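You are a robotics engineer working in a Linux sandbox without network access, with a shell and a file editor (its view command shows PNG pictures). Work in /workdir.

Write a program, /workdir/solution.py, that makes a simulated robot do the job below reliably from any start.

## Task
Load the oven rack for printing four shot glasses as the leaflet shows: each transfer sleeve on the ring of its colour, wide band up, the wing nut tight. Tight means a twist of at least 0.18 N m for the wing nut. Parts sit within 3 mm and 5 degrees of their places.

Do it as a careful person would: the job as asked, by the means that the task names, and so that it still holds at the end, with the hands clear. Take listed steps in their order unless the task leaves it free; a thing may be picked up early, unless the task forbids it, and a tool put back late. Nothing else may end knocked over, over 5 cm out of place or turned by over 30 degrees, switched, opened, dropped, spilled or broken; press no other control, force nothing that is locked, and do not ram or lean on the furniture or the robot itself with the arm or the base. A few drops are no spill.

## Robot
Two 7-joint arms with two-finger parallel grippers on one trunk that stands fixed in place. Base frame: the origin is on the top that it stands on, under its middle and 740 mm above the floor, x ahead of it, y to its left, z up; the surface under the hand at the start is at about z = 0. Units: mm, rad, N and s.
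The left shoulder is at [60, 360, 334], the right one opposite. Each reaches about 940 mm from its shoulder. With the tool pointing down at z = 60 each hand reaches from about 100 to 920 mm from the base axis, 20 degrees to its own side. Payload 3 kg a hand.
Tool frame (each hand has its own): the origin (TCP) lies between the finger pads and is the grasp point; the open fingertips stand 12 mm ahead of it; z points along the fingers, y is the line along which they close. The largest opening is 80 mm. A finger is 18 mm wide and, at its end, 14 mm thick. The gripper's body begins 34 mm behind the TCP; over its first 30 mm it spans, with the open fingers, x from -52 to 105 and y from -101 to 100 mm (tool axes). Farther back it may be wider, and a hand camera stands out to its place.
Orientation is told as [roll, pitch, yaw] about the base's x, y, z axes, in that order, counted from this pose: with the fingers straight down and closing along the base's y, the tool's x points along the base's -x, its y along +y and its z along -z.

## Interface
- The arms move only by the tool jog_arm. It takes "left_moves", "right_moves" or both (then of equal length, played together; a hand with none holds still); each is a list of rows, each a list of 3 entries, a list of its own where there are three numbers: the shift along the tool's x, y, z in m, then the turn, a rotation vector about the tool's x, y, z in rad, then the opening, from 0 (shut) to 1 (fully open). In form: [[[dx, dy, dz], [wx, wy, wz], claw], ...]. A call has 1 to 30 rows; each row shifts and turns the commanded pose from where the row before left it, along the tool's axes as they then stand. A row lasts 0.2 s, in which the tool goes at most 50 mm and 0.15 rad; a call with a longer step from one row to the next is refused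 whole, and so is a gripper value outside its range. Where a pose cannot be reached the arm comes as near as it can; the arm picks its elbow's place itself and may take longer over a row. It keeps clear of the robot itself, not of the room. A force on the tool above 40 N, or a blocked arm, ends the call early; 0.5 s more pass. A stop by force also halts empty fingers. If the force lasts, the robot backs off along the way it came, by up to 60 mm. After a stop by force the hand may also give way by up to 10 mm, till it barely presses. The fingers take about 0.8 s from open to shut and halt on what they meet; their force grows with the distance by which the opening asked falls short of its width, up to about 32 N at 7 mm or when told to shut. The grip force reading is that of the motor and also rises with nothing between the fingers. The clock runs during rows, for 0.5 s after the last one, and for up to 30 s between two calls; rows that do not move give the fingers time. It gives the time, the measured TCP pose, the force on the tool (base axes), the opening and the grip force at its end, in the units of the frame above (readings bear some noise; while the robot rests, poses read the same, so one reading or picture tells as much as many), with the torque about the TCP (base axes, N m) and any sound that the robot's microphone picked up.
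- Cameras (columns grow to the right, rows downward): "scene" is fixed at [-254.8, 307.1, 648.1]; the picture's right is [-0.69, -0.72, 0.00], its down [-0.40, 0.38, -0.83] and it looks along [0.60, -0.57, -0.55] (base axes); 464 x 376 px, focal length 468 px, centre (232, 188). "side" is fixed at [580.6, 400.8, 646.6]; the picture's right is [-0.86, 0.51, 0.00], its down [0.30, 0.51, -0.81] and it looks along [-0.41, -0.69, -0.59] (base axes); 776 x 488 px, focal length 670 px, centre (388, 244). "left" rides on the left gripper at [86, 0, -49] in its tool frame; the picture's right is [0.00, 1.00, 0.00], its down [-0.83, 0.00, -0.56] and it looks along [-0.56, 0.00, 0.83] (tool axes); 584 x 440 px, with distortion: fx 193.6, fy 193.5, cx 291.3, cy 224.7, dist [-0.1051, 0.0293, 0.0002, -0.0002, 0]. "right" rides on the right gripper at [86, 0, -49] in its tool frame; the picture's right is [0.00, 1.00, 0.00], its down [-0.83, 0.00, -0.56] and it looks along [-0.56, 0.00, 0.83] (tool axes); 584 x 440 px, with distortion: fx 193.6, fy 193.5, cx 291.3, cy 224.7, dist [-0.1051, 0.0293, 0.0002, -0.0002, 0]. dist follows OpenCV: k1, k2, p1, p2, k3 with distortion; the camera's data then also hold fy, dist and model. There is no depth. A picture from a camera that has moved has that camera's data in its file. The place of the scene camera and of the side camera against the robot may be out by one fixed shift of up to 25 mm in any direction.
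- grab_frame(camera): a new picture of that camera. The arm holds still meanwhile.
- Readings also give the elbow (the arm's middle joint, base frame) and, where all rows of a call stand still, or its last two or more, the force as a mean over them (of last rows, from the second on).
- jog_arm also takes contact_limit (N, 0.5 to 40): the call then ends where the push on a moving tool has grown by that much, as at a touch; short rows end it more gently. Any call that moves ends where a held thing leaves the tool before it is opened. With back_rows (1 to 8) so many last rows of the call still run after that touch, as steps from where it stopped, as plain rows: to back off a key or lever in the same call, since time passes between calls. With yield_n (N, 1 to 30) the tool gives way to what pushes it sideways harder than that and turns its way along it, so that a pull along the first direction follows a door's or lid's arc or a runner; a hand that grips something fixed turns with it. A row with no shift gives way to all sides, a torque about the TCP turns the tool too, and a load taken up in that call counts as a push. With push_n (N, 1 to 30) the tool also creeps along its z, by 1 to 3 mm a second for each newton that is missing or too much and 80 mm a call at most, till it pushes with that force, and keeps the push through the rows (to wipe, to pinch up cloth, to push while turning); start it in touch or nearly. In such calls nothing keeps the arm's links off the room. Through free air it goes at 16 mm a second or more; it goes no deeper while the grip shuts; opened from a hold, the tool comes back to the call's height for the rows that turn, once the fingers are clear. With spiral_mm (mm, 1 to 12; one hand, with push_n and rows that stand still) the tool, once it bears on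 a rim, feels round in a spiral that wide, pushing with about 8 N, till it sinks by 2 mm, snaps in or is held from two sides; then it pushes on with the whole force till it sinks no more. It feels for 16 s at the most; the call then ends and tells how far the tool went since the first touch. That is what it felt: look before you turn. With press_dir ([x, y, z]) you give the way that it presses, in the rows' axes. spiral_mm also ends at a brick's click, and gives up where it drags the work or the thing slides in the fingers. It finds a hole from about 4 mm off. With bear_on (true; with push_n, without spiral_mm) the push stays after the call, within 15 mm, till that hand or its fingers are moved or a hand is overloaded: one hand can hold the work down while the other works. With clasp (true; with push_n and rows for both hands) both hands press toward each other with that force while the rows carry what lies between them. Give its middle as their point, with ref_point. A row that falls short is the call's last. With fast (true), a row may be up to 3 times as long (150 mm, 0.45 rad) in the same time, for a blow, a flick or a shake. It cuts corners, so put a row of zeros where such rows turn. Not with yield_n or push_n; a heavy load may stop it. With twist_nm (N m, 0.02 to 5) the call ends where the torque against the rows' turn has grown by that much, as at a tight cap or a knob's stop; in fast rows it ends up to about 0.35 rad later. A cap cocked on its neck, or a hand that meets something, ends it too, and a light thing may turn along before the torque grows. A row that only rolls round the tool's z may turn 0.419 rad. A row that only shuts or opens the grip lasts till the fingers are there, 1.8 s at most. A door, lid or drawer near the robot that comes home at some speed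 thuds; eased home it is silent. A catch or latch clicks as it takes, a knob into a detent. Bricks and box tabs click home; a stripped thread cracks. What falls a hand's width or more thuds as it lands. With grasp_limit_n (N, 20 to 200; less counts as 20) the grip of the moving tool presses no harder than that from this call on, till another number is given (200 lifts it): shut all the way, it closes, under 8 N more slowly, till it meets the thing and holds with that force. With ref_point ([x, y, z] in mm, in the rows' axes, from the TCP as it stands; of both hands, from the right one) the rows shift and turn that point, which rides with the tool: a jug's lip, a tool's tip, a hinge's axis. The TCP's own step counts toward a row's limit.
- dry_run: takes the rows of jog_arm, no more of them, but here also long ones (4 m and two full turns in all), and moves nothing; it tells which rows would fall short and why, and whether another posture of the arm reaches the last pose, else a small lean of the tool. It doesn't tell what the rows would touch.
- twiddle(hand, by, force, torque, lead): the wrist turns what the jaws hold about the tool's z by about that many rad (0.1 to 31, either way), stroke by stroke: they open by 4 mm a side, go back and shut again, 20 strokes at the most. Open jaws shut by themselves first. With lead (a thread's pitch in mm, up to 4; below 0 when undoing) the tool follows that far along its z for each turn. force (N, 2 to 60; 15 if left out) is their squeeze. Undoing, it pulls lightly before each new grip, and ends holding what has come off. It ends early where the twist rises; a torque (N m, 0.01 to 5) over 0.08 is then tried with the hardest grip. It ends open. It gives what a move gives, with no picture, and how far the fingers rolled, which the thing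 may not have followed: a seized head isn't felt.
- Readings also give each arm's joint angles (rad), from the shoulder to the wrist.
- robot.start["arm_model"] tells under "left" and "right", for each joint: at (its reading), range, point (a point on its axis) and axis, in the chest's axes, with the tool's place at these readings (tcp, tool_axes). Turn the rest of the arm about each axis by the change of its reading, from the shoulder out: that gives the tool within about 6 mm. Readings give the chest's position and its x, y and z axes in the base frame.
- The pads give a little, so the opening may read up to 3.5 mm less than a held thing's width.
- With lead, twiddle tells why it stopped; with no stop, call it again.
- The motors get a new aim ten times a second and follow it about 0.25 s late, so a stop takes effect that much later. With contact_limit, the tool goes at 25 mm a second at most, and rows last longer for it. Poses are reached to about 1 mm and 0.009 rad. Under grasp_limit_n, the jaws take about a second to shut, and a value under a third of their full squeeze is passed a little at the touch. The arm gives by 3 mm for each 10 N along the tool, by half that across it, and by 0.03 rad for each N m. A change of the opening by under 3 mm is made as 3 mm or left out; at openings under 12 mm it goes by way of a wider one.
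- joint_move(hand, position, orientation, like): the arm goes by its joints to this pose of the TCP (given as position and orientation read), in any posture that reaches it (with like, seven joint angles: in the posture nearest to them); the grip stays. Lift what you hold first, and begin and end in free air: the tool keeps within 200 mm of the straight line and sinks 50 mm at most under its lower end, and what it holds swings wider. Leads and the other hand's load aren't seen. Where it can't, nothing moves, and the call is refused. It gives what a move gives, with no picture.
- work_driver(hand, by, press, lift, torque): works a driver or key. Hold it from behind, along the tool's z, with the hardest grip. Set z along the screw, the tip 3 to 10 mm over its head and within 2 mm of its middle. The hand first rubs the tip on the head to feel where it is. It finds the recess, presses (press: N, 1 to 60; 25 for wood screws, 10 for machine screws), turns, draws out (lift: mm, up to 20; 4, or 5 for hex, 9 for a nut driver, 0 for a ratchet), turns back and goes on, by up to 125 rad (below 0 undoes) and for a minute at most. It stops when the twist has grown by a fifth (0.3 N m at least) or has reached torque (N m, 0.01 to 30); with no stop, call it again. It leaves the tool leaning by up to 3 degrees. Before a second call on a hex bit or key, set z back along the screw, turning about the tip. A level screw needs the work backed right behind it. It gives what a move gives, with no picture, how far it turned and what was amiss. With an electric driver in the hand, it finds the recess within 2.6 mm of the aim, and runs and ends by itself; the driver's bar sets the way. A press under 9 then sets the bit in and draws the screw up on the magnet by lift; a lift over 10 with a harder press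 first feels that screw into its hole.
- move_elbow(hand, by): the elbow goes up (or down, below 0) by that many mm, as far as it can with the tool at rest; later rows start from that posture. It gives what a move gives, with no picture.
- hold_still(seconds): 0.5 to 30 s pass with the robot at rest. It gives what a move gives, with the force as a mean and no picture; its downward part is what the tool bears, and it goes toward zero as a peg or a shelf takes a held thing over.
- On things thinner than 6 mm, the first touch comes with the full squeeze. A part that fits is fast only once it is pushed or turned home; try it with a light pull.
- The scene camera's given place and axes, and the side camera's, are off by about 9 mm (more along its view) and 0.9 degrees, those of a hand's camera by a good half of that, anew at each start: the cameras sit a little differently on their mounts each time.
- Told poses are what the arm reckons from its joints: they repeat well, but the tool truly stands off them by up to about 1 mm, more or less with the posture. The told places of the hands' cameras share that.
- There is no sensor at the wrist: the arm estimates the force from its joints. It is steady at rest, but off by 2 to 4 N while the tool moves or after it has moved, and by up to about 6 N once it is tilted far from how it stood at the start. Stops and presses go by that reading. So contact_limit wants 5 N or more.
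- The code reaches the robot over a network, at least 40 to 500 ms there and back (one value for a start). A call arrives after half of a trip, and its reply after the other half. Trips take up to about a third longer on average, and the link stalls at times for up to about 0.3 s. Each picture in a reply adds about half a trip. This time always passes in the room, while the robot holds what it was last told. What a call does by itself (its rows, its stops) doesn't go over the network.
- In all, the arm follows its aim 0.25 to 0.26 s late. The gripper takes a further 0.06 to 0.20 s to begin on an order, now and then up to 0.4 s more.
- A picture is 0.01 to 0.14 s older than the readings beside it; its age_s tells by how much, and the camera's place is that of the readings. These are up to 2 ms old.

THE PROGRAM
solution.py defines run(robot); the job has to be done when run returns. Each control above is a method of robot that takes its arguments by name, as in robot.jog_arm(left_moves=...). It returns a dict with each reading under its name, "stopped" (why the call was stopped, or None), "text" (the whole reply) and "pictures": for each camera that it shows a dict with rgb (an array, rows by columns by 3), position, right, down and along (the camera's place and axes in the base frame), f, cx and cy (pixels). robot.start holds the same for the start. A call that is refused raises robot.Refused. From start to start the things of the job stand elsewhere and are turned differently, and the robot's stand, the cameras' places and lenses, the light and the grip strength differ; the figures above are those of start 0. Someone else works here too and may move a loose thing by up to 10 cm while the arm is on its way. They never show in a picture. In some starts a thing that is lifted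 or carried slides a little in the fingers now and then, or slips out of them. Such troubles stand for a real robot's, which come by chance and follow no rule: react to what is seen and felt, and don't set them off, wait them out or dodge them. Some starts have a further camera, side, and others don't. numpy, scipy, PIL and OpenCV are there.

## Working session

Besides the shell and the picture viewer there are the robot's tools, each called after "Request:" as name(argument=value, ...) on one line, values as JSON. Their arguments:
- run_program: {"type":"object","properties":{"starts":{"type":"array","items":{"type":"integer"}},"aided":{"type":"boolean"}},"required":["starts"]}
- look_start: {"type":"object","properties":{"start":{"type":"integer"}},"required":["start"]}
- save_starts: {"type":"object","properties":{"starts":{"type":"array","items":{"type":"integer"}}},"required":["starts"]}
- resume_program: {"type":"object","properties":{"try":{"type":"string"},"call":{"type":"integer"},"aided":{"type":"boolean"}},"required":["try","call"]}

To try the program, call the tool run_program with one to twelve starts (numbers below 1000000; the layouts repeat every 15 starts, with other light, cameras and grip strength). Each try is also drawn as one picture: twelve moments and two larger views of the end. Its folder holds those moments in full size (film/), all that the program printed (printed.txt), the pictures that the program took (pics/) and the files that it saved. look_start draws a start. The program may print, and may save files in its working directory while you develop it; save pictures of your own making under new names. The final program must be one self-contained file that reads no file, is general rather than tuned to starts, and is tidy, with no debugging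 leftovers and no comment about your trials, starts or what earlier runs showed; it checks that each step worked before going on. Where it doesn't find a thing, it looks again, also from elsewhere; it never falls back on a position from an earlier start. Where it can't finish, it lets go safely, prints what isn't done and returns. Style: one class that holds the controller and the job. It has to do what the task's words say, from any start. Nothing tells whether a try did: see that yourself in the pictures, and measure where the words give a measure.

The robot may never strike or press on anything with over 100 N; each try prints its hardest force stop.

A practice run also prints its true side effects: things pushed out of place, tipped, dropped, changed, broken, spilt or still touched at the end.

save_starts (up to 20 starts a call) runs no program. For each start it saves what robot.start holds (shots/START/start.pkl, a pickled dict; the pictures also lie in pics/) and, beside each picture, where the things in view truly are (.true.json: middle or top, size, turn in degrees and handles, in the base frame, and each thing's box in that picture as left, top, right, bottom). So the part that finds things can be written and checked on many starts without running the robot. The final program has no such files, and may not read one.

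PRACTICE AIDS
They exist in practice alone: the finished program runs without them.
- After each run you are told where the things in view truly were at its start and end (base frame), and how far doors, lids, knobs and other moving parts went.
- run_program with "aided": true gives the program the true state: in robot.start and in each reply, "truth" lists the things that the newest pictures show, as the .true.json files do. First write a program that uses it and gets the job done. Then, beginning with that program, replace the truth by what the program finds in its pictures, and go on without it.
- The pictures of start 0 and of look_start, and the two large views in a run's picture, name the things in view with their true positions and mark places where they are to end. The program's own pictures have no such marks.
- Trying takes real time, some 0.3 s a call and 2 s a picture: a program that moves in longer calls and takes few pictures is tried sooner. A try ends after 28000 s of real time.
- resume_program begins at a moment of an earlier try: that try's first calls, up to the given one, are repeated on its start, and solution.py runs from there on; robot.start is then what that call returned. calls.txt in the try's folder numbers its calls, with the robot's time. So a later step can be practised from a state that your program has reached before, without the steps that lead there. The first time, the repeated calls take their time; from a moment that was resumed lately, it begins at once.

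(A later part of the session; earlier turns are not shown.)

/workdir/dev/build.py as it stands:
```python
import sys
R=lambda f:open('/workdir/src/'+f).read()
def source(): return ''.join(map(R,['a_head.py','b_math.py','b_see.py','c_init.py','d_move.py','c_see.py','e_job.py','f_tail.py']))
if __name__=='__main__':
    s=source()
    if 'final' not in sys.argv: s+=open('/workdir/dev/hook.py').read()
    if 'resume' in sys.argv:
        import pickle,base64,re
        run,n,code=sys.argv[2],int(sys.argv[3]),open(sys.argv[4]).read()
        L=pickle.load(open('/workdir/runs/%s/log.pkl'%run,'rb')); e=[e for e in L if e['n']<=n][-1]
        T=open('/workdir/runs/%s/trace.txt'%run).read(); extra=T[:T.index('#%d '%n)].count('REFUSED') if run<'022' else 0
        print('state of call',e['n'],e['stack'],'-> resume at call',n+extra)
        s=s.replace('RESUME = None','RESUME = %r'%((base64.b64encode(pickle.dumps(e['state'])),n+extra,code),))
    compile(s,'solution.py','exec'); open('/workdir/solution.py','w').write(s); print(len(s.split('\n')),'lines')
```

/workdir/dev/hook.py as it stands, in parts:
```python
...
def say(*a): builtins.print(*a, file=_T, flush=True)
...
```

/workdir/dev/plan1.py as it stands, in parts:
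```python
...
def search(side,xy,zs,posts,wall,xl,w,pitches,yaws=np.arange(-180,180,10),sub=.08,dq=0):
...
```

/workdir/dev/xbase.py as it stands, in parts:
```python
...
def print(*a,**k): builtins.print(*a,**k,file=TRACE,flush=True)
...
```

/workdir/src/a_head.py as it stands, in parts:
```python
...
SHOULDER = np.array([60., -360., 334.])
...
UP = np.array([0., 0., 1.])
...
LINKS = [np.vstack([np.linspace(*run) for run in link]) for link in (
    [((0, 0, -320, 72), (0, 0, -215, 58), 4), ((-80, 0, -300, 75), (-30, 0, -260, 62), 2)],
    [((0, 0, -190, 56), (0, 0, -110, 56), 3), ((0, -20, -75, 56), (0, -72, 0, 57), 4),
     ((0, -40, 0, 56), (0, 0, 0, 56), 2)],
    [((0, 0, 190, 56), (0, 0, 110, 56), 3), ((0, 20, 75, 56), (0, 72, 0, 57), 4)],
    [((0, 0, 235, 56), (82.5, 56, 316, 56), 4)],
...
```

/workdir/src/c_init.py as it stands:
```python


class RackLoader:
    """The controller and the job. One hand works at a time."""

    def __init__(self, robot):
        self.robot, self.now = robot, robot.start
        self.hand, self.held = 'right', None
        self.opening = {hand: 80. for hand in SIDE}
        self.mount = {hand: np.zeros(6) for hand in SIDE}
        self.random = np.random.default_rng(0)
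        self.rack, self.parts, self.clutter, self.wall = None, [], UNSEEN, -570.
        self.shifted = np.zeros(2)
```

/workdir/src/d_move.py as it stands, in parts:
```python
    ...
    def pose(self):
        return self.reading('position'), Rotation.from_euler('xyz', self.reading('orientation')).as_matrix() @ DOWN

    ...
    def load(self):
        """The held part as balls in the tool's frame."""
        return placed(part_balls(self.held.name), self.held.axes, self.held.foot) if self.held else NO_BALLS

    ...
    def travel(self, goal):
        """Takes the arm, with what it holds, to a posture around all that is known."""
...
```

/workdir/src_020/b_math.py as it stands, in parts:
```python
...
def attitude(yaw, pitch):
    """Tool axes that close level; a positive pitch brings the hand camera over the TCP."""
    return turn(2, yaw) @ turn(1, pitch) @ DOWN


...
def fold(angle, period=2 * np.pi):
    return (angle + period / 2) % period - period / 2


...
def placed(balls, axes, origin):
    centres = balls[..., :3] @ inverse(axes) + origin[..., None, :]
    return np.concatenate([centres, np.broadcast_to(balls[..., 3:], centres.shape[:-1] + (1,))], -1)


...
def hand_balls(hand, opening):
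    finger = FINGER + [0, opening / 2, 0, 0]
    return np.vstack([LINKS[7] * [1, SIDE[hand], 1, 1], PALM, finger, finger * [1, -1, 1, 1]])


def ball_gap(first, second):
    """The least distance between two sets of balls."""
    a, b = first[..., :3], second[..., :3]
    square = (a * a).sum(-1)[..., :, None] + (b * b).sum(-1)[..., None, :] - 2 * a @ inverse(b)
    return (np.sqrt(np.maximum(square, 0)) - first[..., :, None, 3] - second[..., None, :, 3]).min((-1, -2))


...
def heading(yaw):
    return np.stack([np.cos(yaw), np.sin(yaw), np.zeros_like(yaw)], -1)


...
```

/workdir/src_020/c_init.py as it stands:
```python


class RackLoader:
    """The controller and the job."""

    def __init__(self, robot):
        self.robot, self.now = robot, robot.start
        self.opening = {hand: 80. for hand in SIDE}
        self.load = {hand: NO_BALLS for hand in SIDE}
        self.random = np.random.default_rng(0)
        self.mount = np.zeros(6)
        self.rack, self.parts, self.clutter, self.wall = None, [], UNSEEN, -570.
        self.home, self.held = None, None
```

```bash
cd /workdir; cut -c1-900 runs/022_start0/trace.txt | grep -v "^left_\|^chest" | head -50; grep -h REFUSED runs/021_start*/trace.txt runs/020*/trace.txt | cut -c1-30,75-200 | sort | uniq -c | sort -rn | head -5
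```

```text
<sleeve:pink [ 159.34 -494.48   -0.  ] y-0 q0.60>
      dry right hand would fall short: row 5, 6, 7, 8 (row 5: the arm would meet the robot's body; short by 8.0 mm and 0.0 rad; no clear posture reaches the last pose from here; it does with the tool turned by [-0.035, 0.192, -0.175] rad about the base axes)
      #216 jog_a r t252 [177.0, -484.0, 126.1] [0, 66, 30] F [0.1, 2.5, -0.8] Tz 0.1 w 56.2 0.1   
t: 252.2
right_position: [177.0, -484.0, 126.1]
right_orientation: [-0.007, 1.15, 0.518]
right_force: [0.1, 2.5, -0.8]
right_wrist_torque: [-0.22, 0.17, 0.1]
right_width: 56.2
right_finger_force: 0.1
right_joint angles: [-1.719, -0.176, 1.642, 2.939, -0.483, 1.222, -0.265]
right_elbow: [150.1, -311.9, 643.9]
right hand out of reach, approached as far as the arm can: row 4 (row 4: the arm would meet the robot's body; short by 18.0 mm and 0.0 rad)
right joints allow a turn about the tool's z of: [2.967, -2.967]
[-1.72 -0.18  1.64  2.94 -0.48  1.22 -0.27]
50 [-2.29 -0.05  2.11  2.96 -0.65  1.25 -0.14] 0.08199389658092437 1.2683323145378154
      REFUSED joint_move [163.28629166094578, -492.18955572345214, 118.05150762187358] it found no way there; nothing moved
      REFUSED joint_move [166.2671556459288, -487.5477600760662, 120.28387412237413] it found no way there; nothing moved
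      REFUSED joint_move [170.59231685876182, -485.7479920366801, 122.77140385800843] it found no way there; nothing moved
False
25 [-2.52 -0.2   2.37  2.94 -0.59  1.11 -0.16] 0.09942106449844212 1.1662716027780995
      REFUSED joint_move [163.28629166094657, -492.18955572345124, 93.05150762187347] it found no way there; nothing moved
      REFUSED joint_move [170.16439874117657, -491.80187671380645, 111.13262914858083] it found no way there; nothing moved
      REFUSED joint_move [173.7329278708154, -488.63947401743246, 119.04962339512124] it found no way there; nothing moved
False
12 [-2.51 -0.28  2.39  2.93 -0.55  1.04 -0.18] 0.1102342458416965 1.022163304044207
      REFUSED joint_move [163.2862916609465, -492.18955572345135, 80.05150762187367] it found no way there; nothing moved
      REFUSED joint_move [173.7032244041634, -493.9735008925831, 107.22894245035278] it found no way there; nothing moved
      REFUSED joint_move [176.41761610466804, -489.95769119822506, 117.70930633475376] it found no way there; nothing moved
False
0 [-2.51 -0.36  2.41  2.92 -0.5   0.99 -0.2 ] 0.12191922054393878 0.9495480271982885
      REFUSED joint_move [163.28629166094663, -492.1895557234512, 68.0515076218735] it found no way there; nothing moved
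      #227 joint r t254 [177.2, -495.7, 104.1] [-6, 66, 25] F [-0.9, 2.7, 0.5] Tz 0.18 w 56.2 0.1 q [-2.0, -0.3, 2.0, 2.9, -0.4, 1.1, -0.3]   
      REFUSED joint_move [163.28629166094663, -492.1895557234512, 68.0515076218735] it found no way there; nothing moved
      REFUSED joint_move [170.83167009908175, -496.79941674727917, 87.18301611201991] it found no way there; nothing moved
False
END real 2 s, robot 254 s, 229 calls, 0 pics
      2       REFUSED joint_move [664.6650289054] it found no way there; nothing moved
      2       REFUSED joint_move [406.18786277517] it found no way there; nothing moved
      1       REFUSED joint_move [686.64456576] it found no way there; nothing moved
      1       REFUSED joint_move [651.094466259] it found no way there; nothing moved
      1       REFUSED joint_move [515.240995989] it found no way there; nothing moved
```

```bash
cd /workdir; cat > tmp/e1.py <<'E'
import re
globals().update(x=x,rec=rec)
def main():
    R=np.random.default_rng(1); out=[]
    x.travel(np.array([-.3,-.5,.1,2.3,0,1.5,-.2])); s0,A0=x.pose()
    for k in range(1500):
        az=R.uniform(-1.45,.5); z=R.choice([20,70,100,130,175]); pitch=np.radians(R.choice([0,15,26,34,42,50,58,66,76,86])); 
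        yaw=az+R.uniform(-1,1)*(np.pi if pitch<.5 else 1.9)
        A=attitude(yaw,pitch); d=heading(np.array(az)); P=SHOULDER*(1,1,0)+z*UP
        spin=Rotation.from_matrix(A0.T@A).as_rotvec()
        rows=[[[0,0,0],spin.tolist(),.7],[((P+d*330-s0)@A/1000).tolist(),[0,0,0],.7]]+[[(-d*10@A/1000).tolist(),[0,0,0],.7]]*26
        try: t=rec.r.dry_run(right_moves=rows)['text']
        except rec.Refused as e: t='REF '+str(e)
        out.append((az,z,pitch,yaw,t))
        if k<12: say(np.array(out[-1][:4]),t[:330])
    pickle.dump(out,open('dry.pkl','wb'))
main()
E
python dev/build.py resume 021_start0 5 tmp/e1.py
```

```text
state of call 5 ['survey', 'views_from'] -> resume at call 5
1296 lines
```

Request:
resume_program(try="021_start0", call=5)

```text
start 0: the program ran to its end; ended at 101 s after 1501 calls; force stops 0; side effects: none; picture: runs/023_start0/film.png
truly, at the start (base frame, mm): oven rack middle [234.0, -286.0, 59.0], turned -90.0 degrees; white shot glass middle [179.0, -428.0, 40.0], turned -70.0 degrees; sunrise transfer sleeve middle [370.0, -455.0, 37.0], turned -89.0 degrees; silicone wrap middle [223.0, -147.0, 32.0], turned -76.0 degrees; white shot glass middle [292.0, -414.0, 40.0], turned -76.0 degrees; flower transfer sleeve middle [160.0, -494.0, 37.0], turned -84.0 degrees; silicone wrap middle [106.0, -93.0, 32.0], turned -85.0 degrees; white shot glass middle [446.0, -367.0, 40.0], turned -96.0 degrees; mountain transfer sleeve middle [464.0, -524.0, 37.0], turned -86.0 degrees; silicone wrap middle [299.0, -148.0, 32.0], turned -80.0 degrees; white shot glass middle [371.0, -392.0, 40.0], turned -81.0 degrees; wave transfer sleeve middle [302.0, -522.0, 37.0], turned -15.0 degrees; silicone wrap middle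 [275.0, -54.0, 32.0], turned -96.0 degrees; hold-down cross middle [456.0, -108.0, 8.0], turned -102.0 degrees; wing nut middle [369.0, -242.0, 11.0], turned -18.0 degrees; shipping label middle [412.0, 35.0, 75.0], turned -90.0 degrees
truly, at the end (base frame, mm): oven rack middle [234.0, -286.0, 59.0], turned -90.0 degrees; white shot glass middle [179.0, -428.0, 40.0], turned -70.0 degrees; sunrise transfer sleeve middle [370.0, -455.0, 37.0], turned -89.0 degrees; silicone wrap middle [223.0, -147.0, 32.0], turned -76.0 degrees; white shot glass middle [292.0, -414.0, 40.0], turned -76.0 degrees; flower transfer sleeve middle [160.0, -494.0, 37.0], turned -84.0 degrees; silicone wrap middle [106.0, -93.0, 32.0], turned -85.0 degrees; white shot glass middle [446.0, -367.0, 40.0], turned -96.0 degrees; mountain transfer sleeve middle [464.0, -524.0, 37.0], turned -86.0 degrees; silicone wrap middle [299.0, -148.0, 32.0], turned -80.0 degrees; white shot glass middle [371.0, -392.0, 40.0], turned -81.0 degrees; wave transfer sleeve middle [302.0, -522.0, 37.0], turned -15.0 degrees; silicone wrap middle [275.0, -54.0, 32.0], turned -96.0 degrees; hold-down cross middle [456.0, -108.0, 8.0], turned -102.0 degrees; wing nut middle [369.0, -242.0, 11.0], turned -18.0 degrees; leaflet middle [635.0, -269.0, 139.0], turned -88.0 degrees
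```

```bash
cd /workdir; cut -c1-330 runs/023_start0/trace.txt | head -9; cat > dev/dry.py <<'E'
from st import *
import re,collections
D=pickle.load(open('/workdir/runs/023_start0/dry.pkl','rb')); rows=[]; why=collections.Counter()
for az,z,pitch,yaw,t in D:
    m=re.search(r'\(row (\d+): ([^;]*); short by ([\d.]+) mm and ([\d.]+)',t)
    if not m: why[t[:40]]+=1; continue
    why[(m.group(2)[:50],int(m.group(1))>2)]+=1
    if int(m.group(1))>3: rows.append((az,z,pitch,yaw,330-10*(int(m.group(1))-2)+float(m.group(3)),m.group(2),float(m.group(4))))
if __name__=='__main__':
    for k,v in why.most_common(): print(v,k)
E
python dev/dry.py
```

```text
      #6 joint r t8 [420.2, -433.5, 425.0] [-1, 9, -1] F [0.2, 1.0, -0.3] Tz 0.15 w 79.9 0.1 q [-0.3, -0.5, 0.1, 2.3, 0.0, 1.5, -0.2]   
[ -0.45 130.     1.5   -1.8 ] right hand would fall short: row 20, 21, 22, 23, 24, 25, 26, 27, 28 (row 20: the arm would meet the robot's body; short by 12.0 mm and 0.0 rad; no clear posture reaches the last pose from here)
[ 0.4  70.    0.59  0.11] right hand would fall short: row 23, 24, 25, 26, 27, 28 (row 23: joint 4 at its end (1 is at the shoulder); short by 9.0 mm and 0.0 rad; no clear posture reaches the last pose from here)
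[ 0.16 70.    0.73  0.35] right hand would fall short: row 22, 23, 24, 25, 26, 27, 28 (row 22: joint 4 at its end (1 is at the shoulder); short by 6.0 mm and 0.0 rad; no clear posture reaches the last pose from here)
[ -1.4  175.     1.15  -1.25] right hand would fall short: row 28 (row 28: the arm would meet the robot's body; short by 9.0 mm and 0.0 rad; no clear posture reaches the last pose from here)
[ -0.81 100.     1.15  -1.55] right hand would fall short: row 22, 23, 24, 25, 26, 27, 28 (row 22: the arm would meet the robot's body; short by 6.0 mm and 0.0 rad; no clear posture reaches the last pose from here)
[ -0.57 175.     0.26  -1.17] right hand would fall short: row 16, 17, 18, 19, 20, 21, 22, 23, 24, 25, 26, 27, 28 (row 16: joint 2, 4 at its end (1 is at the shoulder); short by 7.0 mm and 0.0 rad; no clear posture reaches the last pose from here)
[ -1.05 100.     0.45   0.52] right hand would fall short: row 12, 13, 14, 15, 16, 17, 18, 19, 20, 21, 22, 23, 24, 25, 26, 27, 28 (row 12: joint 4 at its end (1 is at the shoulder); short by 9.0 mm and 0.0 rad; no clear posture reaches the last pose from here)
[ -0.9  100.     0.73   0.92] right hand would fall short: row 11, 12, 13, 14, 15, 16, 17, 18, 19, 20, 21, 22, 23, 24, 25, 26, 27, 28 (row 11: joint 4 at its end (1 is at the shoulder); short by 10.0 mm and 0.0 rad; no clear posture reaches the last pose from here)
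946 ("the arm would meet the robot's body", True)
362 ('joint 4 at its end (1 is at the shoulder)', True)
98 ('joint 2, 4 at its end (1 is at the shoulder)', True)
36 ("the arm would meet the robot's body", False)
15 ('joint 4 at its end (1 is at the shoulder)', False)
7 ('joint 1, 4 at its end (1 is at the shoulder)', True)
7 ('joint 2, 4 at its end (1 is at the shoulder)', False)
7 ('joint 4, 7 at its end (1 is at the shoulder)', True)
5 ('joint 2, 7 at its end (1 is at the shoulder)', False)
4 every row is in reach
4 ('joint 4, 6 at its end (1 is at the shoulder)', True)
3 ('joint 4, 5 at its end (1 is at the shoulder)', True)
2 ('joint 5, 6 at its end (1 is at the shoulder)', False)
2 ('joint 2, 6 at its end (1 is at the shoulder)', False)
1 ('joint 4, 7 at its end (1 is at the shoulder)', False)
1 ('joint 2, 4, 7 at its end (1 is at the shoulder)', False)
```

```bash
cd /workdir; cat > dev/dry2.py <<'E'
from dry import *
B=[r for r in rows if 'body' in r[5] and r[6]<.02]; az,z,pitch,yaw,r=np.array([b[:5] for b in B]).T
A=attitude(yaw,pitch); tcp=SHOULDER*(1,1,0)+z[:,None]*UP+heading(az)*r[:,None]
rel=np.degrees(fold(yaw-az))
H=placed(hand_balls('right',56),A,tcp); stand=np.vstack([placed(LINKS[0],np.eye(3),SHOULDER),placed(LINKS[1][:3],np.eye(3),SHOULDER)])
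g=ball_gap(H,stand)
if __name__=='__main__':
  for p in (0,26,42,66,86):
    m=np.nonzero((abs(np.degrees(pitch)-p)<1)&(z>=70)&(z<=100))[0]; m=m[np.argsort(rel[m])]
    print('pitch',p,' '.join('%d:%d/%d'%(rel[i],r[i],g[i]) for i in m))
  for zz in (20,70,100,130,175): print(zz,np.percentile(g[z==zz],[5,25,50,75,95]))
E
python dev/dry2.py
```

```text
pitch 0 -170:280/169 -153:290/176 -151:290/176 -141:290/164 166:280/169 167:280/169
pitch 26 -141:254/94 -34:179/63 27:174/55 34:177/61 76:215/63 88:250/93 101:264/97 140:260/100 171:274/115
pitch 42 -68:156/29 -65:156/30 -65:154/32 -63:156/36 -51:143/43 -51:140/36 -50:140/41 -49:150/51 -44:139/38 -39:130/32 -30:120/23 -30:121/25 -26:118/22 -23:122/25 -18:121/23 -17:110/12 -13:108/8 -12:108/8 -12:105/6 -8:109/8 -6:103/4 -5:104/5 1:106/5 3:117/16 4:108/7 7:109/8 8:117/16 20:130/32 73:187/45 84:209/57
pitch 66 -99:208/45 -98:206/40 -92:201/44 -86:178/30 -83:171/23 -80:171/31 -80:181/36 -80:174/35 -71:160/29 -69:159/35 -65:160/48 -64:152/31 -59:148/46 -54:144/40 -48:139/41 -44:141/40 -43:147/47 -42:136/40 -42:145/49 -37:129/32 -35:134/38 -35:129/37 -33:122/31 -22:114/30 -8:104/25 -4:106/33 -3:102/30 2:104/33 10:121/40 16:125/44 17:123/37 18:125/43 25:135/44 25:127/40 34:132/37 37:146/49 53:149/49 53:144/40 55:150/49 57:158/56 63:160/51 66:160/46 69:164/39 78:181/44 83:191/45 85:183/32 93:193/32 96:206/42 96:205/44 96:202/38 105:215/42 107:213/41 108:215/37
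pitch 86 -108:209/31 -107:210/33 -103:210/37 -101:206/34 -99:203/33 -97:195/32 -96:190/24 -93:190/27 -81:179/34 -76:165/30 -76:157/28 -75:156/29 -70:159/36 -65:149/38 -59:151/45 -58:150/44 -55:149/48 -48:146/44 -46:140/43 -42:142/43 -37:127/31 -27:130/39 -25:118/28 -4:100/24 0:111/37 3:114/42 7:116/37 8:109/34 10:109/29 15:120/41 16:123/43 17:115/30 32:139/49 39:141/43 39:134/40 43:145/49 50:154/51 61:150/47 66:149/39 71:164/38 74:169/37 75:163/35 76:173/42 88:186/35 89:195/40 97:208/44 100:204/33 102:203/35 105:214/37
20 [ 2.92 22.18 30.36 35.77 42.65]
70 [17.81 32.61 38.37 42.8  68.14]
100 [26.37 35.42 41.47 46.64 85.36]
130 [ 28.96  38.77  46.02  54.31 164.7 ]
175 [ 11.8   16.03  28.95  61.66 138.85]
```

```bash
cd /workdir; ls; wc -l src/*; cat src/a_head.py src/b_math.py
```

```text
dev
pics
runs
shots
solution.py
src
src_020
start0
tmp
   85 src/a_head.py
  128 src/b_math.py
  249 src/b_see.py
   13 src/c_init.py
  183 src/c_see.py
  246 src/d_move.py
  319 src/e_job.py
    4 src/f_tail.py
 1227 total
"""Loads the oven rack: glasses, transfer sleeves, wraps, hold-down cross, wing nut.

Lengths are in mm, angles in rad, places in the base frame.
"""
from copy import copy
from types import SimpleNamespace

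import cv2
import numpy as np
from scipy.spatial import cKDTree
from scipy.spatial.transform import Rotation

# The right arm. The left one is its mirror image in y, at the same joint angles.
SIDE = {'right': 1., 'left': -1.}
OTHER = {'right': 'left', 'left': 'right'}
SHOULDER = np.array([60., -360., 334.])
UPPER_ARM = np.array([82.5, 0., 316.])
FOREARM = np.array([-82.5, 0., 384.])
WRIST_TO_TCP = np.array([-88., 0., 207.])
JOINT_LOW = np.array([-2.862, -1.728, -2.862, .105, -2.862, -.576, -3.648])
JOINT_HIGH = np.array([2.862, 1.728, 2.862, 3.037, 2.862, 3.124, 2.077])
PARKED = np.array([0., -.6, 0., 2., 0., 2.2, 0.])
AWAY = np.array([.15, -.7, 0., 1.5, 0., 2., 0.])
DOWN = np.diag([-1., 1., -1.])
UP = np.array([0., 0., 1.])

# Each link as runs of balls in its own frame: first ball, last ball (x, y, z, radius), count.
LINKS = [np.vstack([np.linspace(*run) for run in link]) for link in (
    [((0, 0, -320, 72), (0, 0, -215, 58), 4), ((-80, 0, -300, 75), (-30, 0, -260, 62), 2)],
    [((0, 0, -190, 56), (0, 0, -110, 56), 3), ((0, -20, -75, 56), (0, -72, 0, 57), 4),
     ((0, -40, 0, 56), (0, 0, 0, 56), 2)],
    [((0, 0, 190, 56), (0, 0, 110, 56), 3), ((0, 20, 75, 56), (0, 72, 0, 57), 4)],
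    [((0, 0, 235, 56), (82.5, 56, 316, 56), 4)],
    [((0, -56, 0, 56), (0, -10, 0, 56), 2), ((-30, -35, 30, 56), (-82.5, 0, 120, 56), 4)],
    [((0, 0, -240, 56), (0, 20, -195, 50), 2), ((0, 55, -160, 40), (0, 88, -60, 36), 4),
     ((0, 80, 0, 50), (0, 55, 0, 50), 2)],
    [((0, 0, 0, 50), (-88, 0, 0, 50), 4), ((-88, 0, -52, 46), (-88, 0, 25, 46), 3)],
    [((0, 0, -130, 46), (0, -60, -122, 25), 2), ((0, -72, -85, 31), (0, 75, -85, 31), 6),
     ((0, -77, -60, 25), (0, 77, -60, 25), 7), ((-37, 0, -62, 19), (-30, 0, -75, 24), 2),
     ((50, 0, -80, 10), (88, 0, -60, 20), 2)])]
PALM = np.vstack([np.linspace((x, -92, -42, 8.5), (x, 92, -42, 8.5), 13) for x in (-10, 10)]
                 + [np.linspace((-47, -12, -48, 6), (-47, 12, -48, 6), 3)])
FINGER = np.array([(-4, 7, 6, 7), (4, 7, 6, 7), (0, 8, -5, 9), (0, 14, -17, 10), (0, 17, -29, 10)], float)
MAST = np.vstack([np.linspace((0, 0, 90, 40), (-150, 0, 790, 45), 14), [(0, 0, 30, 60), (55, 0, 105, 40), (-145, 0, 920, 90)]])
PADS = np.array([0., 0., 5.])
EYE = np.array([86., 0., -49.])
NO_BALLS = np.zeros((0, 4))

# The rack in its own frame.
PLATE, PLATE_HALF, RING_RADIUS, PEG_TOP, ROD_TOP = 8., 85., 36.8, 38., 118.
PEGS = {'blue': (43., 43.), 'green': (43., -43.), 'orange': (-43., 43.), 'pink': (-43., -43.)}
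ROD_HOLD, RACK_PLAY = 106., 40.
NUT_SEAT, THREAD_PITCH, TIGHT = 104., 1.25, .32

# Seeing: the part of the picture above the gripper's body, the searched area, and chroma by colour.
FRAME = np.array([584., 408.])
AREA, CELL = (-20., 700., -760., 80.), 1.5
TINTS = {'blue': (-.48, .48), 'green': (-.67, -.25), 'orange': (.58, -.42), 'pink': (.72, .38), 'brass': (.25, -.8)}

# Places of the hand camera (x, y, z) with the hand's yaw and pitch in degrees; those for the rack count from it.
HIGH_STATIONS = [(330, -430, 450, 0, 5), (270, -340, 450, 0, 8), (330, -250, 450, 0, 5), (290, -110, 450, 0, 10),
                 (240, -160, 420, 50, 34), (290, -290, 420, 0, 34), (390, -370, 420, 0, 32), (280, -450, 420, -35, 34)]
RACK_STATIONS = [(30, -40, 260, -45, 40), (90, 0, 250, 0, 52), (10, 0, 230, 0, 30), (30, 50, 260, 55, 40)]
SPARE_STATIONS = [(230, -480, 300, 0, 34), (390, -480, 300, 0, 34), (420, -340, 300, 0, 34), (400, -200, 300, 0, 34),
                  (230, -170, 300, 45, 34)]
UNSEEN = np.array([(x, y, 50, 110 if x < 600 else 290) for x in range(180, 720, 90) for y in range(-640, 100, 90)], float)


def sort(height, radius, hold, opening, width, entry, seat, **more):
    """A sort of part. hold: the pads' height on it; entry, release, seat: heights of its foot on the rack."""
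    usual = dict(aside=0., squeeze=0., release=seat, fold=24)
    return SimpleNamespace(height=height, radius=radius, hold=hold, opening=opening, width=width,
                           entry=entry, seat=seat, **{**usual, **more})


SORTS = {
    'glass': sort(80., 19., 70., 54., 37.3, PEG_TOP, PLATE),
    'sleeve': sort(74., 20.5, 66., 56., 41., 88., PLATE, squeeze=39.5),
    'wrap': sort(64., 26., 58., 18., 6.3, 88., PLATE, aside=24., release=46.),
    'cross': sort(16., 13., 16., 40., 25., ROD_TOP, 88., fold=4),
    'nut': sort(22., 9., 11., 34., 17., ROD_TOP, 111., fold=2)}


class Unfinished(Exception):
    """The job cannot go on."""


def turn(axis, angle):
    """Rotation matrices about the x (0), y (1) or z (2) axis."""
    angle = np.asarray(angle, float)
    i, j = (axis + 1) % 3, (axis + 2) % 3
    matrix = np.zeros(angle.shape + (3, 3))
    matrix[..., axis, axis] = 1
    matrix[..., i, i] = matrix[..., j, j] = np.cos(angle)
    matrix[..., j, i] = np.sin(angle)
    matrix[..., i, j] = -np.sin(angle)
    return matrix


def attitude(yaw, pitch):
    """Tool axes that close level; a positive pitch brings the hand camera over the TCP."""
    return turn(2, yaw) @ turn(1, pitch) @ DOWN


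def apply(matrix, vector):
    return (matrix @ np.asarray(vector, float)[..., None])[..., 0]


def inverse(matrix):
    return np.swapaxes(matrix, -1, -2)


def fold(angle, period=2 * np.pi):
    return (angle + period / 2) % period - period / 2


def length(vector):
    return np.linalg.norm(vector, axis=-1)


def link_frames(q):
    """Axes and origin of the right arm's stand, six links and tool."""
    axes = [np.broadcast_to(np.eye(3), q.shape[:-1] + (3, 3))]
    for joint in range(7):
        axes.append(axes[-1] @ turn(2 - joint % 2, q[..., joint]))
    shoulder = np.broadcast_to(SHOULDER, q.shape[:-1] + (3,))
    elbow = shoulder + apply(axes[3], UPPER_ARM)
    wrist = elbow + apply(axes[4], FOREARM)
    tcp = wrist + apply(axes[6], WRIST_TO_TCP)
    return list(zip(axes, [shoulder] * 4 + [elbow, wrist, wrist, tcp]))


def tool_pose(hand, q):
    mirror = np.diag([1, SIDE[hand], 1])
    axes, tcp = link_frames(q)[7]
    return tcp @ mirror, mirror @ axes @ mirror


def joint_angles(hand, tcp, axes, q7, wrist_branch, shoulder_branch):
    """Closed-form inverse kinematics; also the distance to the nearest joint limit (-1: no solution)."""
    mirror = np.diag([1, SIDE[hand], 1])
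    axes6 = mirror @ axes @ mirror @ turn(2, -q7)
    span = tcp @ mirror - apply(axes6, WRIST_TO_TCP) - SHOULDER
    upper, fore = length(UPPER_ARM), length(FOREARM)
    bend = ((span ** 2).sum(-1) - upper ** 2 - fore ** 2) / (2 * upper * fore)
    q4 = np.arccos(np.clip(bend, -1, 1)) + np.arccos(UPPER_ARM[2] / upper) + np.arccos(FOREARM[2] / fore)
    span4, span6 = apply(turn(1, -q4), UPPER_ARM) + FOREARM, apply(inverse(axes6), span)
    tip = span4[..., 2] / np.hypot(span6[..., 0], span6[..., 2])
    q6 = np.arctan2(-span6[..., 0], span6[..., 2]) + wrist_branch * np.arccos(np.clip(tip, -1, 1))
    q6 = fold(q6 - 1.3) + 1.3
    span5 = apply(turn(1, q6), span6)
    q5 = fold(np.arctan2(span4[..., 1], span4[..., 0]) - np.arctan2(span5[..., 1], span5[..., 0]))
    axes3 = axes6 @ turn(1, -q6) @ turn(2, -q5) @ turn(1, -q4)
    q1 = np.arctan2(shoulder_branch * axes3[..., 1, 2], shoulder_branch * axes3[..., 0, 2])
    q2 = shoulder_branch * np.arccos(np.clip(axes3[..., 2, 2], -1, 1))
    q3 = np.arctan2(shoulder_branch * axes3[..., 2, 1], -shoulder_branch * axes3[..., 2, 0])
    q = np.stack(np.broadcast_arrays(q1, q2, q3, q4, q5, q6, q7), -1)
    slack = np.minimum(q - JOINT_LOW, JOINT_HIGH - q).min(-1)
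    return q, np.where((abs(bend) < 1) & (abs(tip) < 1), slack, -1)


def placed(balls, axes, origin):
    centres = balls[..., :3] @ inverse(axes) + origin[..., None, :]
    return np.concatenate([centres, np.broadcast_to(balls[..., 3:], centres.shape[:-1] + (1,))], -1)


def arm_balls(hand, q):
    return [placed(balls, *frame) * [1, SIDE[hand], 1, 1] for balls, frame in zip(LINKS, link_frames(q))]


def hand_balls(hand, opening):
    finger = FINGER + [0, opening / 2, 0, 0]
    return np.vstack([LINKS[7] * [1, SIDE[hand], 1, 1], PALM, finger, finger * [1, -1, 1, 1]])


def ball_gap(first, second):
    """The least distance between two sets of balls."""
    a, b = first[..., :3], second[..., :3]
    square = (a * a).sum(-1)[..., :, None] + (b * b).sum(-1)[..., None, :] - 2 * a @ inverse(b)
    return (np.sqrt(np.maximum(square, 0)) - first[..., :, None, 3] - second[..., None, :, 3]).min((-1, -2))


def post_gap(balls, posts):
    """The least distance between balls and upright posts (x, y, radius, top)."""
    balls, posts = balls.astype(np.float32), posts.astype(np.float32)
    beside = np.hypot(balls[..., None, 0] - posts[:, 0], balls[..., None, 1] - posts[:, 1]) - posts[:, 2]
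    above = balls[..., None, 2] - posts[:, 3]
    gap = np.hypot(np.maximum(beside, 0), np.maximum(above, 0)) + np.minimum(np.maximum(beside, above), 0)
    return (gap.min(-1, initial=1e3) - balls[..., 3]).min(-1)


def heading(yaw):
    return np.stack([np.cos(yaw), np.sin(yaw), np.zeros_like(yaw)], -1)


def part_balls(name):
    """A part as balls in its own frame, which has its origin at the foot."""
    if name == 'cross':
        return np.array([(0, 0, 6, 14)] + [(*heading(arm * np.pi / 2)[:2] * reach, 1, 9)
                                           for arm in range(4) for reach in (22, 36, 50, 64)])
    if name == 'nut':
        return np.array([(-14, 0, 14, 8), (0, 0, 9, 10), (14, 0, 14, 8)], float)
    height, radius = SORTS[name].height, SORTS[name].radius
    return np.linspace((0, 0, .6 * radius, radius), (0, 0, height - radius, radius), 4)


def thing(name, foot, yaw=0., colour=False, seat=None):
    """A part or the rack. seat: the ring or rod that it sits on."""
    return SimpleNamespace(name=name, foot=np.array(foot, float), yaw=yaw, axes=turn(2, yaw), colour=colour, seat=seat)


def put(item, foot, axes):
    item.foot, item.axes, item.yaw = foot, axes, np.arctan2(axes[1, 0] - axes[0, 1], axes[0, 0] + axes[1, 1])
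```

```bash
cd /workdir; cat src/b_see.py src/c_init.py
```

```text
def project(view, points):
    """The pixels of points; those behind the camera land far outside the picture."""
    local = (points - view.eye) @ view.axes
    depth = np.maximum(local[..., 2], .01)
    x, y = local[..., 0] / depth, local[..., 1] / depth
    k1, k2, p1, p2, k3 = view.dist
    square = np.minimum(x * x + y * y, 4.5)
    gain = 1 + square * (k1 + square * (k2 + square * k3)) + 2 * (p1 * y.clip(-3, 3) + p2 * x.clip(-3, 3))
    flat = np.stack([x * gain + p2 * square, y * gain + p1 * square], -1)
    return (flat * view.focal + view.centre).clip(-9e3, 9e3)


def sample(image, pixels):
    """The image's values at pixels; zero outside it."""
    grid = pixels.reshape(-1, pixels.shape[-2], 2).astype(np.float32)
    return cv2.remap(image, grid, None, cv2.INTER_LINEAR).reshape(pixels.shape[:-1] + image.shape[2:])


def shadowed(eye, points, balls):
    """Which points lie behind one of the balls."""
    rays, centres = points - eye, balls[:, :3] - eye
    far = length(rays)[..., None]
    along = np.minimum(rays / far @ centres.T, far)
    return (((centres ** 2).sum(1) - along * (2 * rays / far @ centres.T - along) < balls[:, 3] ** 2) & (along > 0)).any(-1)


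def chroma(rgb):
    shade = np.log(rgb + 8)
    return shade[..., [0, 2]] - shade[..., 1:2]


def likeness(tint, name):
    """How near chroma values come to a named colour: 0 to 1."""
    own = np.array(TINTS[name], np.float32)
    along = tint @ own / length(own)
    aside = tint[..., 0] * own[1] / length(own) - tint[..., 1] * own[0] / length(own)
    return np.clip(along / length(own) / .4 - .5, 0, 1) * np.exp(-(aside / (.28 * np.maximum(along, .05))) ** 2 / 2)


def edge_field(rgb, floor):
    """Edge strength (0 to 1) with the doubled angle of its normal, as two channels."""
    shade = np.log(rgb + 20)
    dx, dy = (cv2.Sobel(shade, cv2.CV_32F, axis, 1 - axis, scale=1 / 8) for axis in (0, 1))
    tensor = cv2.GaussianBlur(np.dstack([(dx * dx - dy * dy).sum(2), 2 * (dx * dy).sum(2), (dx * dx + dy * dy).sum(2)]),
                              (0, 0), .8)
    return tensor[..., :2] / (tensor[..., 2:] + floor ** 2)


def circle(radius, z, centre=(0, 0), count=48):
    return heading(np.arange(count) * 2 * np.pi / count) * radius + (*centre, z)


def slab(corners, normal):
    return np.vstack([np.add(corners, normal), np.subtract(corners, normal)]).astype(float)


def shape(solids, rims=(), bore=None):
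    """solids: convex point sets; rims: closed lines on top; bore: the upper and lower rim of a tube."""
    return SimpleNamespace(solids=solids, rims=list(rims), bore=bore)


def tube(inner, outer, height):
    return shape([np.vstack([circle(outer, 0), circle(outer, height)])], [circle(outer, height)],
                 (circle(inner, height), circle(inner, 0)))


BAR = [(x * reach, y * half, 1.5) for reach, half in ((66, 9), (69.5, 7.5), (71, 4)) for x in (-1, 1) for y in (-1, 1)]
WING = [(7, 0, 3), (13, 0, 5), (19, 0, 12), (20, 0, 18), (17, 0, 22), (12, 0, 21), (7, 0, 14)]
SHAPES = {
    'glass': shape([np.vstack([circle(19, 0), circle(19, 78), circle(17.5, 80)])], [circle(18.5, 79.4)]),
    'sleeve': tube(19.9, 20.4, 74),
    'wrap': tube(22, 26, 64),
    'cross': shape([slab(BAR, (0, 0, 1.5)), slab(BAR, (0, 0, 1.5))[:, [1, 0, 2]], np.vstack([circle(13, 0), circle(13, 16)])],
                   [circle(13, 16), circle(5, 16)]),
    'nut': shape([np.vstack([circle(9, 0), circle(9, 14)]), slab(WING, (0, 1.5, 0)), slab(WING, (0, 1.5, 0)) * (-1, 1, 1)],
                 [circle(9, 14), circle(4.3, 14)]),
    'rack': shape([], [circle(RING_RADIUS, PLATE, peg) for peg in PEGS.values()])}


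def outline(name, eye, spacing):
    """Points along the edges of a shape that show from an eye, and their tangents, in the shape's frame."""
    form = SHAPES[name]
    gaze = np.linalg.svd([eye - (0, 0, 20)])[2]

    def flat(points):
        local = (points - eye) @ gaze.T
        return local[:, 1:] / abs(local[:, :1])

    def along(corners):
        closed = np.vstack([corners, corners[:1]])
        run = np.r_[0, np.cumsum(length(np.diff(flat(closed), axis=0)))]
        at = np.linspace(0, run[-1], max(int(run[-1] / spacing), 8), endpoint=False)
        before, after = (np.stack([np.interp((at + step) % run[-1], run, line) for line in closed.T], 1)
                         for step in (-spacing / 3, spacing / 3))
        return np.hstack([(before + after) / 2, after - before])

    def depth(points, corners):
        """How far inside the corners' outline the points appear."""
        hull = cv2.convexHull(flat(corners).astype(np.float32))[:, 0].astype(float)
        sides = np.roll(hull, -1, 0) - hull
        inward = sides[:, ::-1] * (-1, 1) / (length(sides)[:, None] + 1e-12)
        return (flat(points[:, :3]) @ inward.T - (hull * inward).sum(1)).min(1)

    edges = []
    for solid in form.solids:
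        edge = along(solid[cv2.convexHull(flat(solid).astype(np.float32), returnPoints=False)[:, 0]])
        for other in form.solids:
            edge = edge[(depth(edge, other) < -spacing / 4) | (other is solid)]
        edges.append(edge)
    for rim in form.rims:
        edge = along(rim)
        edges.append(edge[depth(edge, form.solids[0]) > spacing] if len(form.solids) == 1 else edge)
    if form.bore:
        top, foot = map(along, form.bore)
        edges += [top[depth(top, form.solids[0]) > spacing], foot[depth(foot, form.bore[0]) > spacing]]
    edges = np.vstack(edges)
    return edges[:, :3], edges[:, 3:] / length(edges[:, 3:])[:, None]


def edge_offsets(view, points, tangents, reach):
    """Searches across an outline for edges: their pixels, the normals and the edges' strengths (0 to 1)."""
    pixels = project(view, points)
    ahead = project(view, points + .1 * tangents) - pixels
    ahead /= length(ahead)[:, None] + 1e-9
    normals = ahead[:, ::-1] * (1, -1)
    steps = np.arange(-reach - 1.5, reach + 1.6, .5)
    across = pixels[:, None] + steps[:, None] * normals[:, None]
    profile = np.mean([sample(view.rgb, across + side * ahead[:, None]) for side in (-1.2, 0, 1.2)], 0)
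    slope = length((profile[:, 3:] - profile[:, :-3]) / (profile.mean(1, keepdims=True) + 20)) / 1.5
    steps = (steps[3:] + steps[:-3])[1:-1] / 2
    left, middle, right = slope[:, :-2], slope[:, 1:-1], slope[:, 2:]
    merit = np.sqrt(middle) * np.exp(-(steps / reach) ** 2) * (middle >= np.maximum(left, right))
    best = np.arange(len(points)), merit.argmax(1)
    left, middle, right = left[best], middle[best], right[best]
    offset = steps[best[1]] + np.clip((left - right) / (left - 2 * middle + right - 1e-9) / 4, -.25, .25)
    strength = (merit[best] > 0) * middle ** 4 / (middle ** 4 + (1.3 * view.floor) ** 4)
    return pixels + offset[:, None] * normals, normals, strength


def in_sight(view, points, blockers=NO_BALLS):
    inside = (abs(project(view, points) - FRAME / 2) < FRAME / 2 - 4).all(-1)
    return inside & ~shadowed(view.eye, points, np.vstack([view.robot, view.load, blockers]))


def remount(view, mount):
    """The view from where the camera truly sits: shifted (mm) and turned (0.01 rad) off its told place."""
    eye, axes = view.told
    return SimpleNamespace(**{**vars(view), 'eye': eye + axes @ mount[:3],
                              'axes': axes @ Rotation.from_rotvec(mount[3:] / 100).as_matrix()})


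def match(sights, spread, reaches):
    """Fits outlines to the edges in pictures; gives the parameters and the share of the outlines that is borne out.

    sights: (shape, blockers, stage), where stage(parameters) gives a view and the shape's foot and axes.
    spread: how far from zero each parameter is expected. reaches: the search width of each round, in pixels.
    """
    params, steps = np.zeros(len(spread)), np.eye(len(spread)) * .01

    def misses(at, stage, points, pixels, normals):
        view, foot, axes = stage(at)
        return ((project(view, foot + points @ axes.T) - pixels) * normals).sum(1)

    for reach in reaches:
        miss, slope, strength = [np.zeros(0)], [np.zeros((0, len(spread)))], [np.zeros(0)]
        for name, blockers, stage in sights:
            view, foot, axes = stage(params)
            points, tangents = outline(name, (view.eye - foot) @ axes, .01)
            seen = in_sight(view, foot + points @ axes.T, blockers)
            if seen.sum() > 5:
                *edges, weight = edge_offsets(view, foot + points[seen] @ axes.T, tangents[seen] @ axes.T, reach)
                miss.append(misses(params, stage, points[seen], *edges))
                slope.append(np.stack([misses(params + step, stage, points[seen], *edges) - miss[-1]
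                                       for step in steps], 1) / .01)
                strength.append(weight)
        miss, slope, strength = map(np.concatenate, (miss, slope, strength))
        prior, change = .5 / np.square(spread), np.zeros(len(spread))
        for scale in np.geomspace(reach, reach / 4, 6):
            weighted = slope.T * strength / (1 + ((miss + slope @ change) / scale) ** 2) ** 2
            change = -np.linalg.solve(weighted @ slope + np.diag(prior), weighted @ miss + prior * params)
        params = params + change
    return params, (strength * np.exp(-(miss + slope @ change) ** 2 / .8)).sum() / (len(miss) + 15)


def table_points(z, step=1):
    grid = np.mgrid[AREA[0]:AREA[1]:CELL * step, AREA[2]:AREA[3]:CELL * step]
    return np.stack([*grid, np.full(grid.shape[1:], z)], -1)


def from_above(view, z):
    """The picture laid on the level plane at a height, and how much it counts at each cell."""
    rgb = sample(view.rgb, project(view, table_points(z)))
    coarse = table_points(z, 4) + (1.5 * CELL, 1.5 * CELL, 0)
    weight = in_sight(view, coarse) * (300 / length(coarse - view.eye)).clip(0, 1.4) ** 2
    return rgb, cv2.resize(cv2.erode(weight.astype(np.float32), None), rgb.shape[1::-1])


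def blend(layers):
    """The weighted mean of (layer, weight) pairs."""
    return sum(layer * weight[..., None] for layer, weight in layers) / (sum(weight for _, weight in layers) + .05)[..., None]


def disc(inner, outer):
    reach = int(outer / CELL) + 1
    away = np.hypot(*np.mgrid[-reach:reach + 1, -reach:reach + 1]) * CELL
    kernel = ((away >= inner) & (away < outer)).astype(np.float32)
    return kernel / kernel.sum()


def peaks(score, count, apart):
    """The places (x, y, 0) and cells of the highest scores that lie apart."""
    score, places = score.copy(), table_points(0)
    for _ in range(count):
        cell = np.unravel_index(score.argmax(), score.shape)
        yield places[cell], cell
        score[length(places - places[cell]) < apart] = -9


def stereo(view, others):
    """The points of one picture whose depth the other pictures agree on."""
    across, down = np.mgrid[-1.6:1.6:.0065, -1.1:1.1:.0065]
    rays = np.stack([across, down, np.ones_like(down)], -1)
    lens = np.linalg.inv([[0, .0065, -1.6], [.0065, 0, -1.1], [0, 0, 1]])

    def detail(source):
        points = source.eye + 150 * rays @ source.axes.T
        shade = sample(np.log(source.rgb.mean(2) + 20), project(source, points))
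        seen = cv2.resize(in_sight(source, points[::4, ::4]).astype(np.float32), shade.shape[::-1])
        shade -= cv2.GaussianBlur(shade, (0, 0), 2)
        power = cv2.blur(shade * shade, (7, 7)) + (.25 * source.floor) ** 2
        return np.dstack([shade / np.sqrt(power), cv2.erode(seen, np.ones((7, 7)))]).astype(np.float32)

    own, layers = detail(view), [detail(other) for other in others]
    depths, scores = 1 / np.arange(1 / 800, 1 / 130, 3.5e-5), []
    for depth in depths:
        total = 0
        for other, layer in zip(others, layers):
            onto = other.axes.T @ (view.axes + np.outer(view.eye - other.eye, UP) / depth)
            layer = cv2.warpPerspective(layer, lens @ onto @ np.linalg.inv(lens), own.shape[1::-1],
                                        flags=cv2.INTER_LINEAR | cv2.WARP_INVERSE_MAP)
            total = total + np.dstack([layer[..., 0] * own[..., 0] * layer[..., 1], layer[..., 1]])
        scores.append(cv2.blur(total[..., 0] / np.maximum(total[..., 1], 2), (7, 7))[::2, ::2])
    scores = np.array(scores)
    best = scores.argmax(0)
    rival = np.where(abs(np.arange(len(depths))[:, None, None] - best) > 3, scores, 0).max(0)
    sure = (scores.max(0) > np.maximum(.5, rival + .18)) & (own[::2, ::2, 1] > .99)
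    return view.eye + (rays[::2, ::2][sure] * depths[best[sure], None]) @ view.axes.T


class RackLoader:
    """The controller and the job. One hand works at a time."""

    def __init__(self, robot):
        self.robot, self.now = robot, robot.start
        self.hand, self.held = 'right', None
        self.opening = {hand: 80. for hand in SIDE}
        self.mount = {hand: np.zeros(6) for hand in SIDE}
        self.random = np.random.default_rng(0)
        self.rack, self.parts, self.clutter, self.wall = None, [], UNSEEN, -570.
        self.shifted = np.zeros(2)
```

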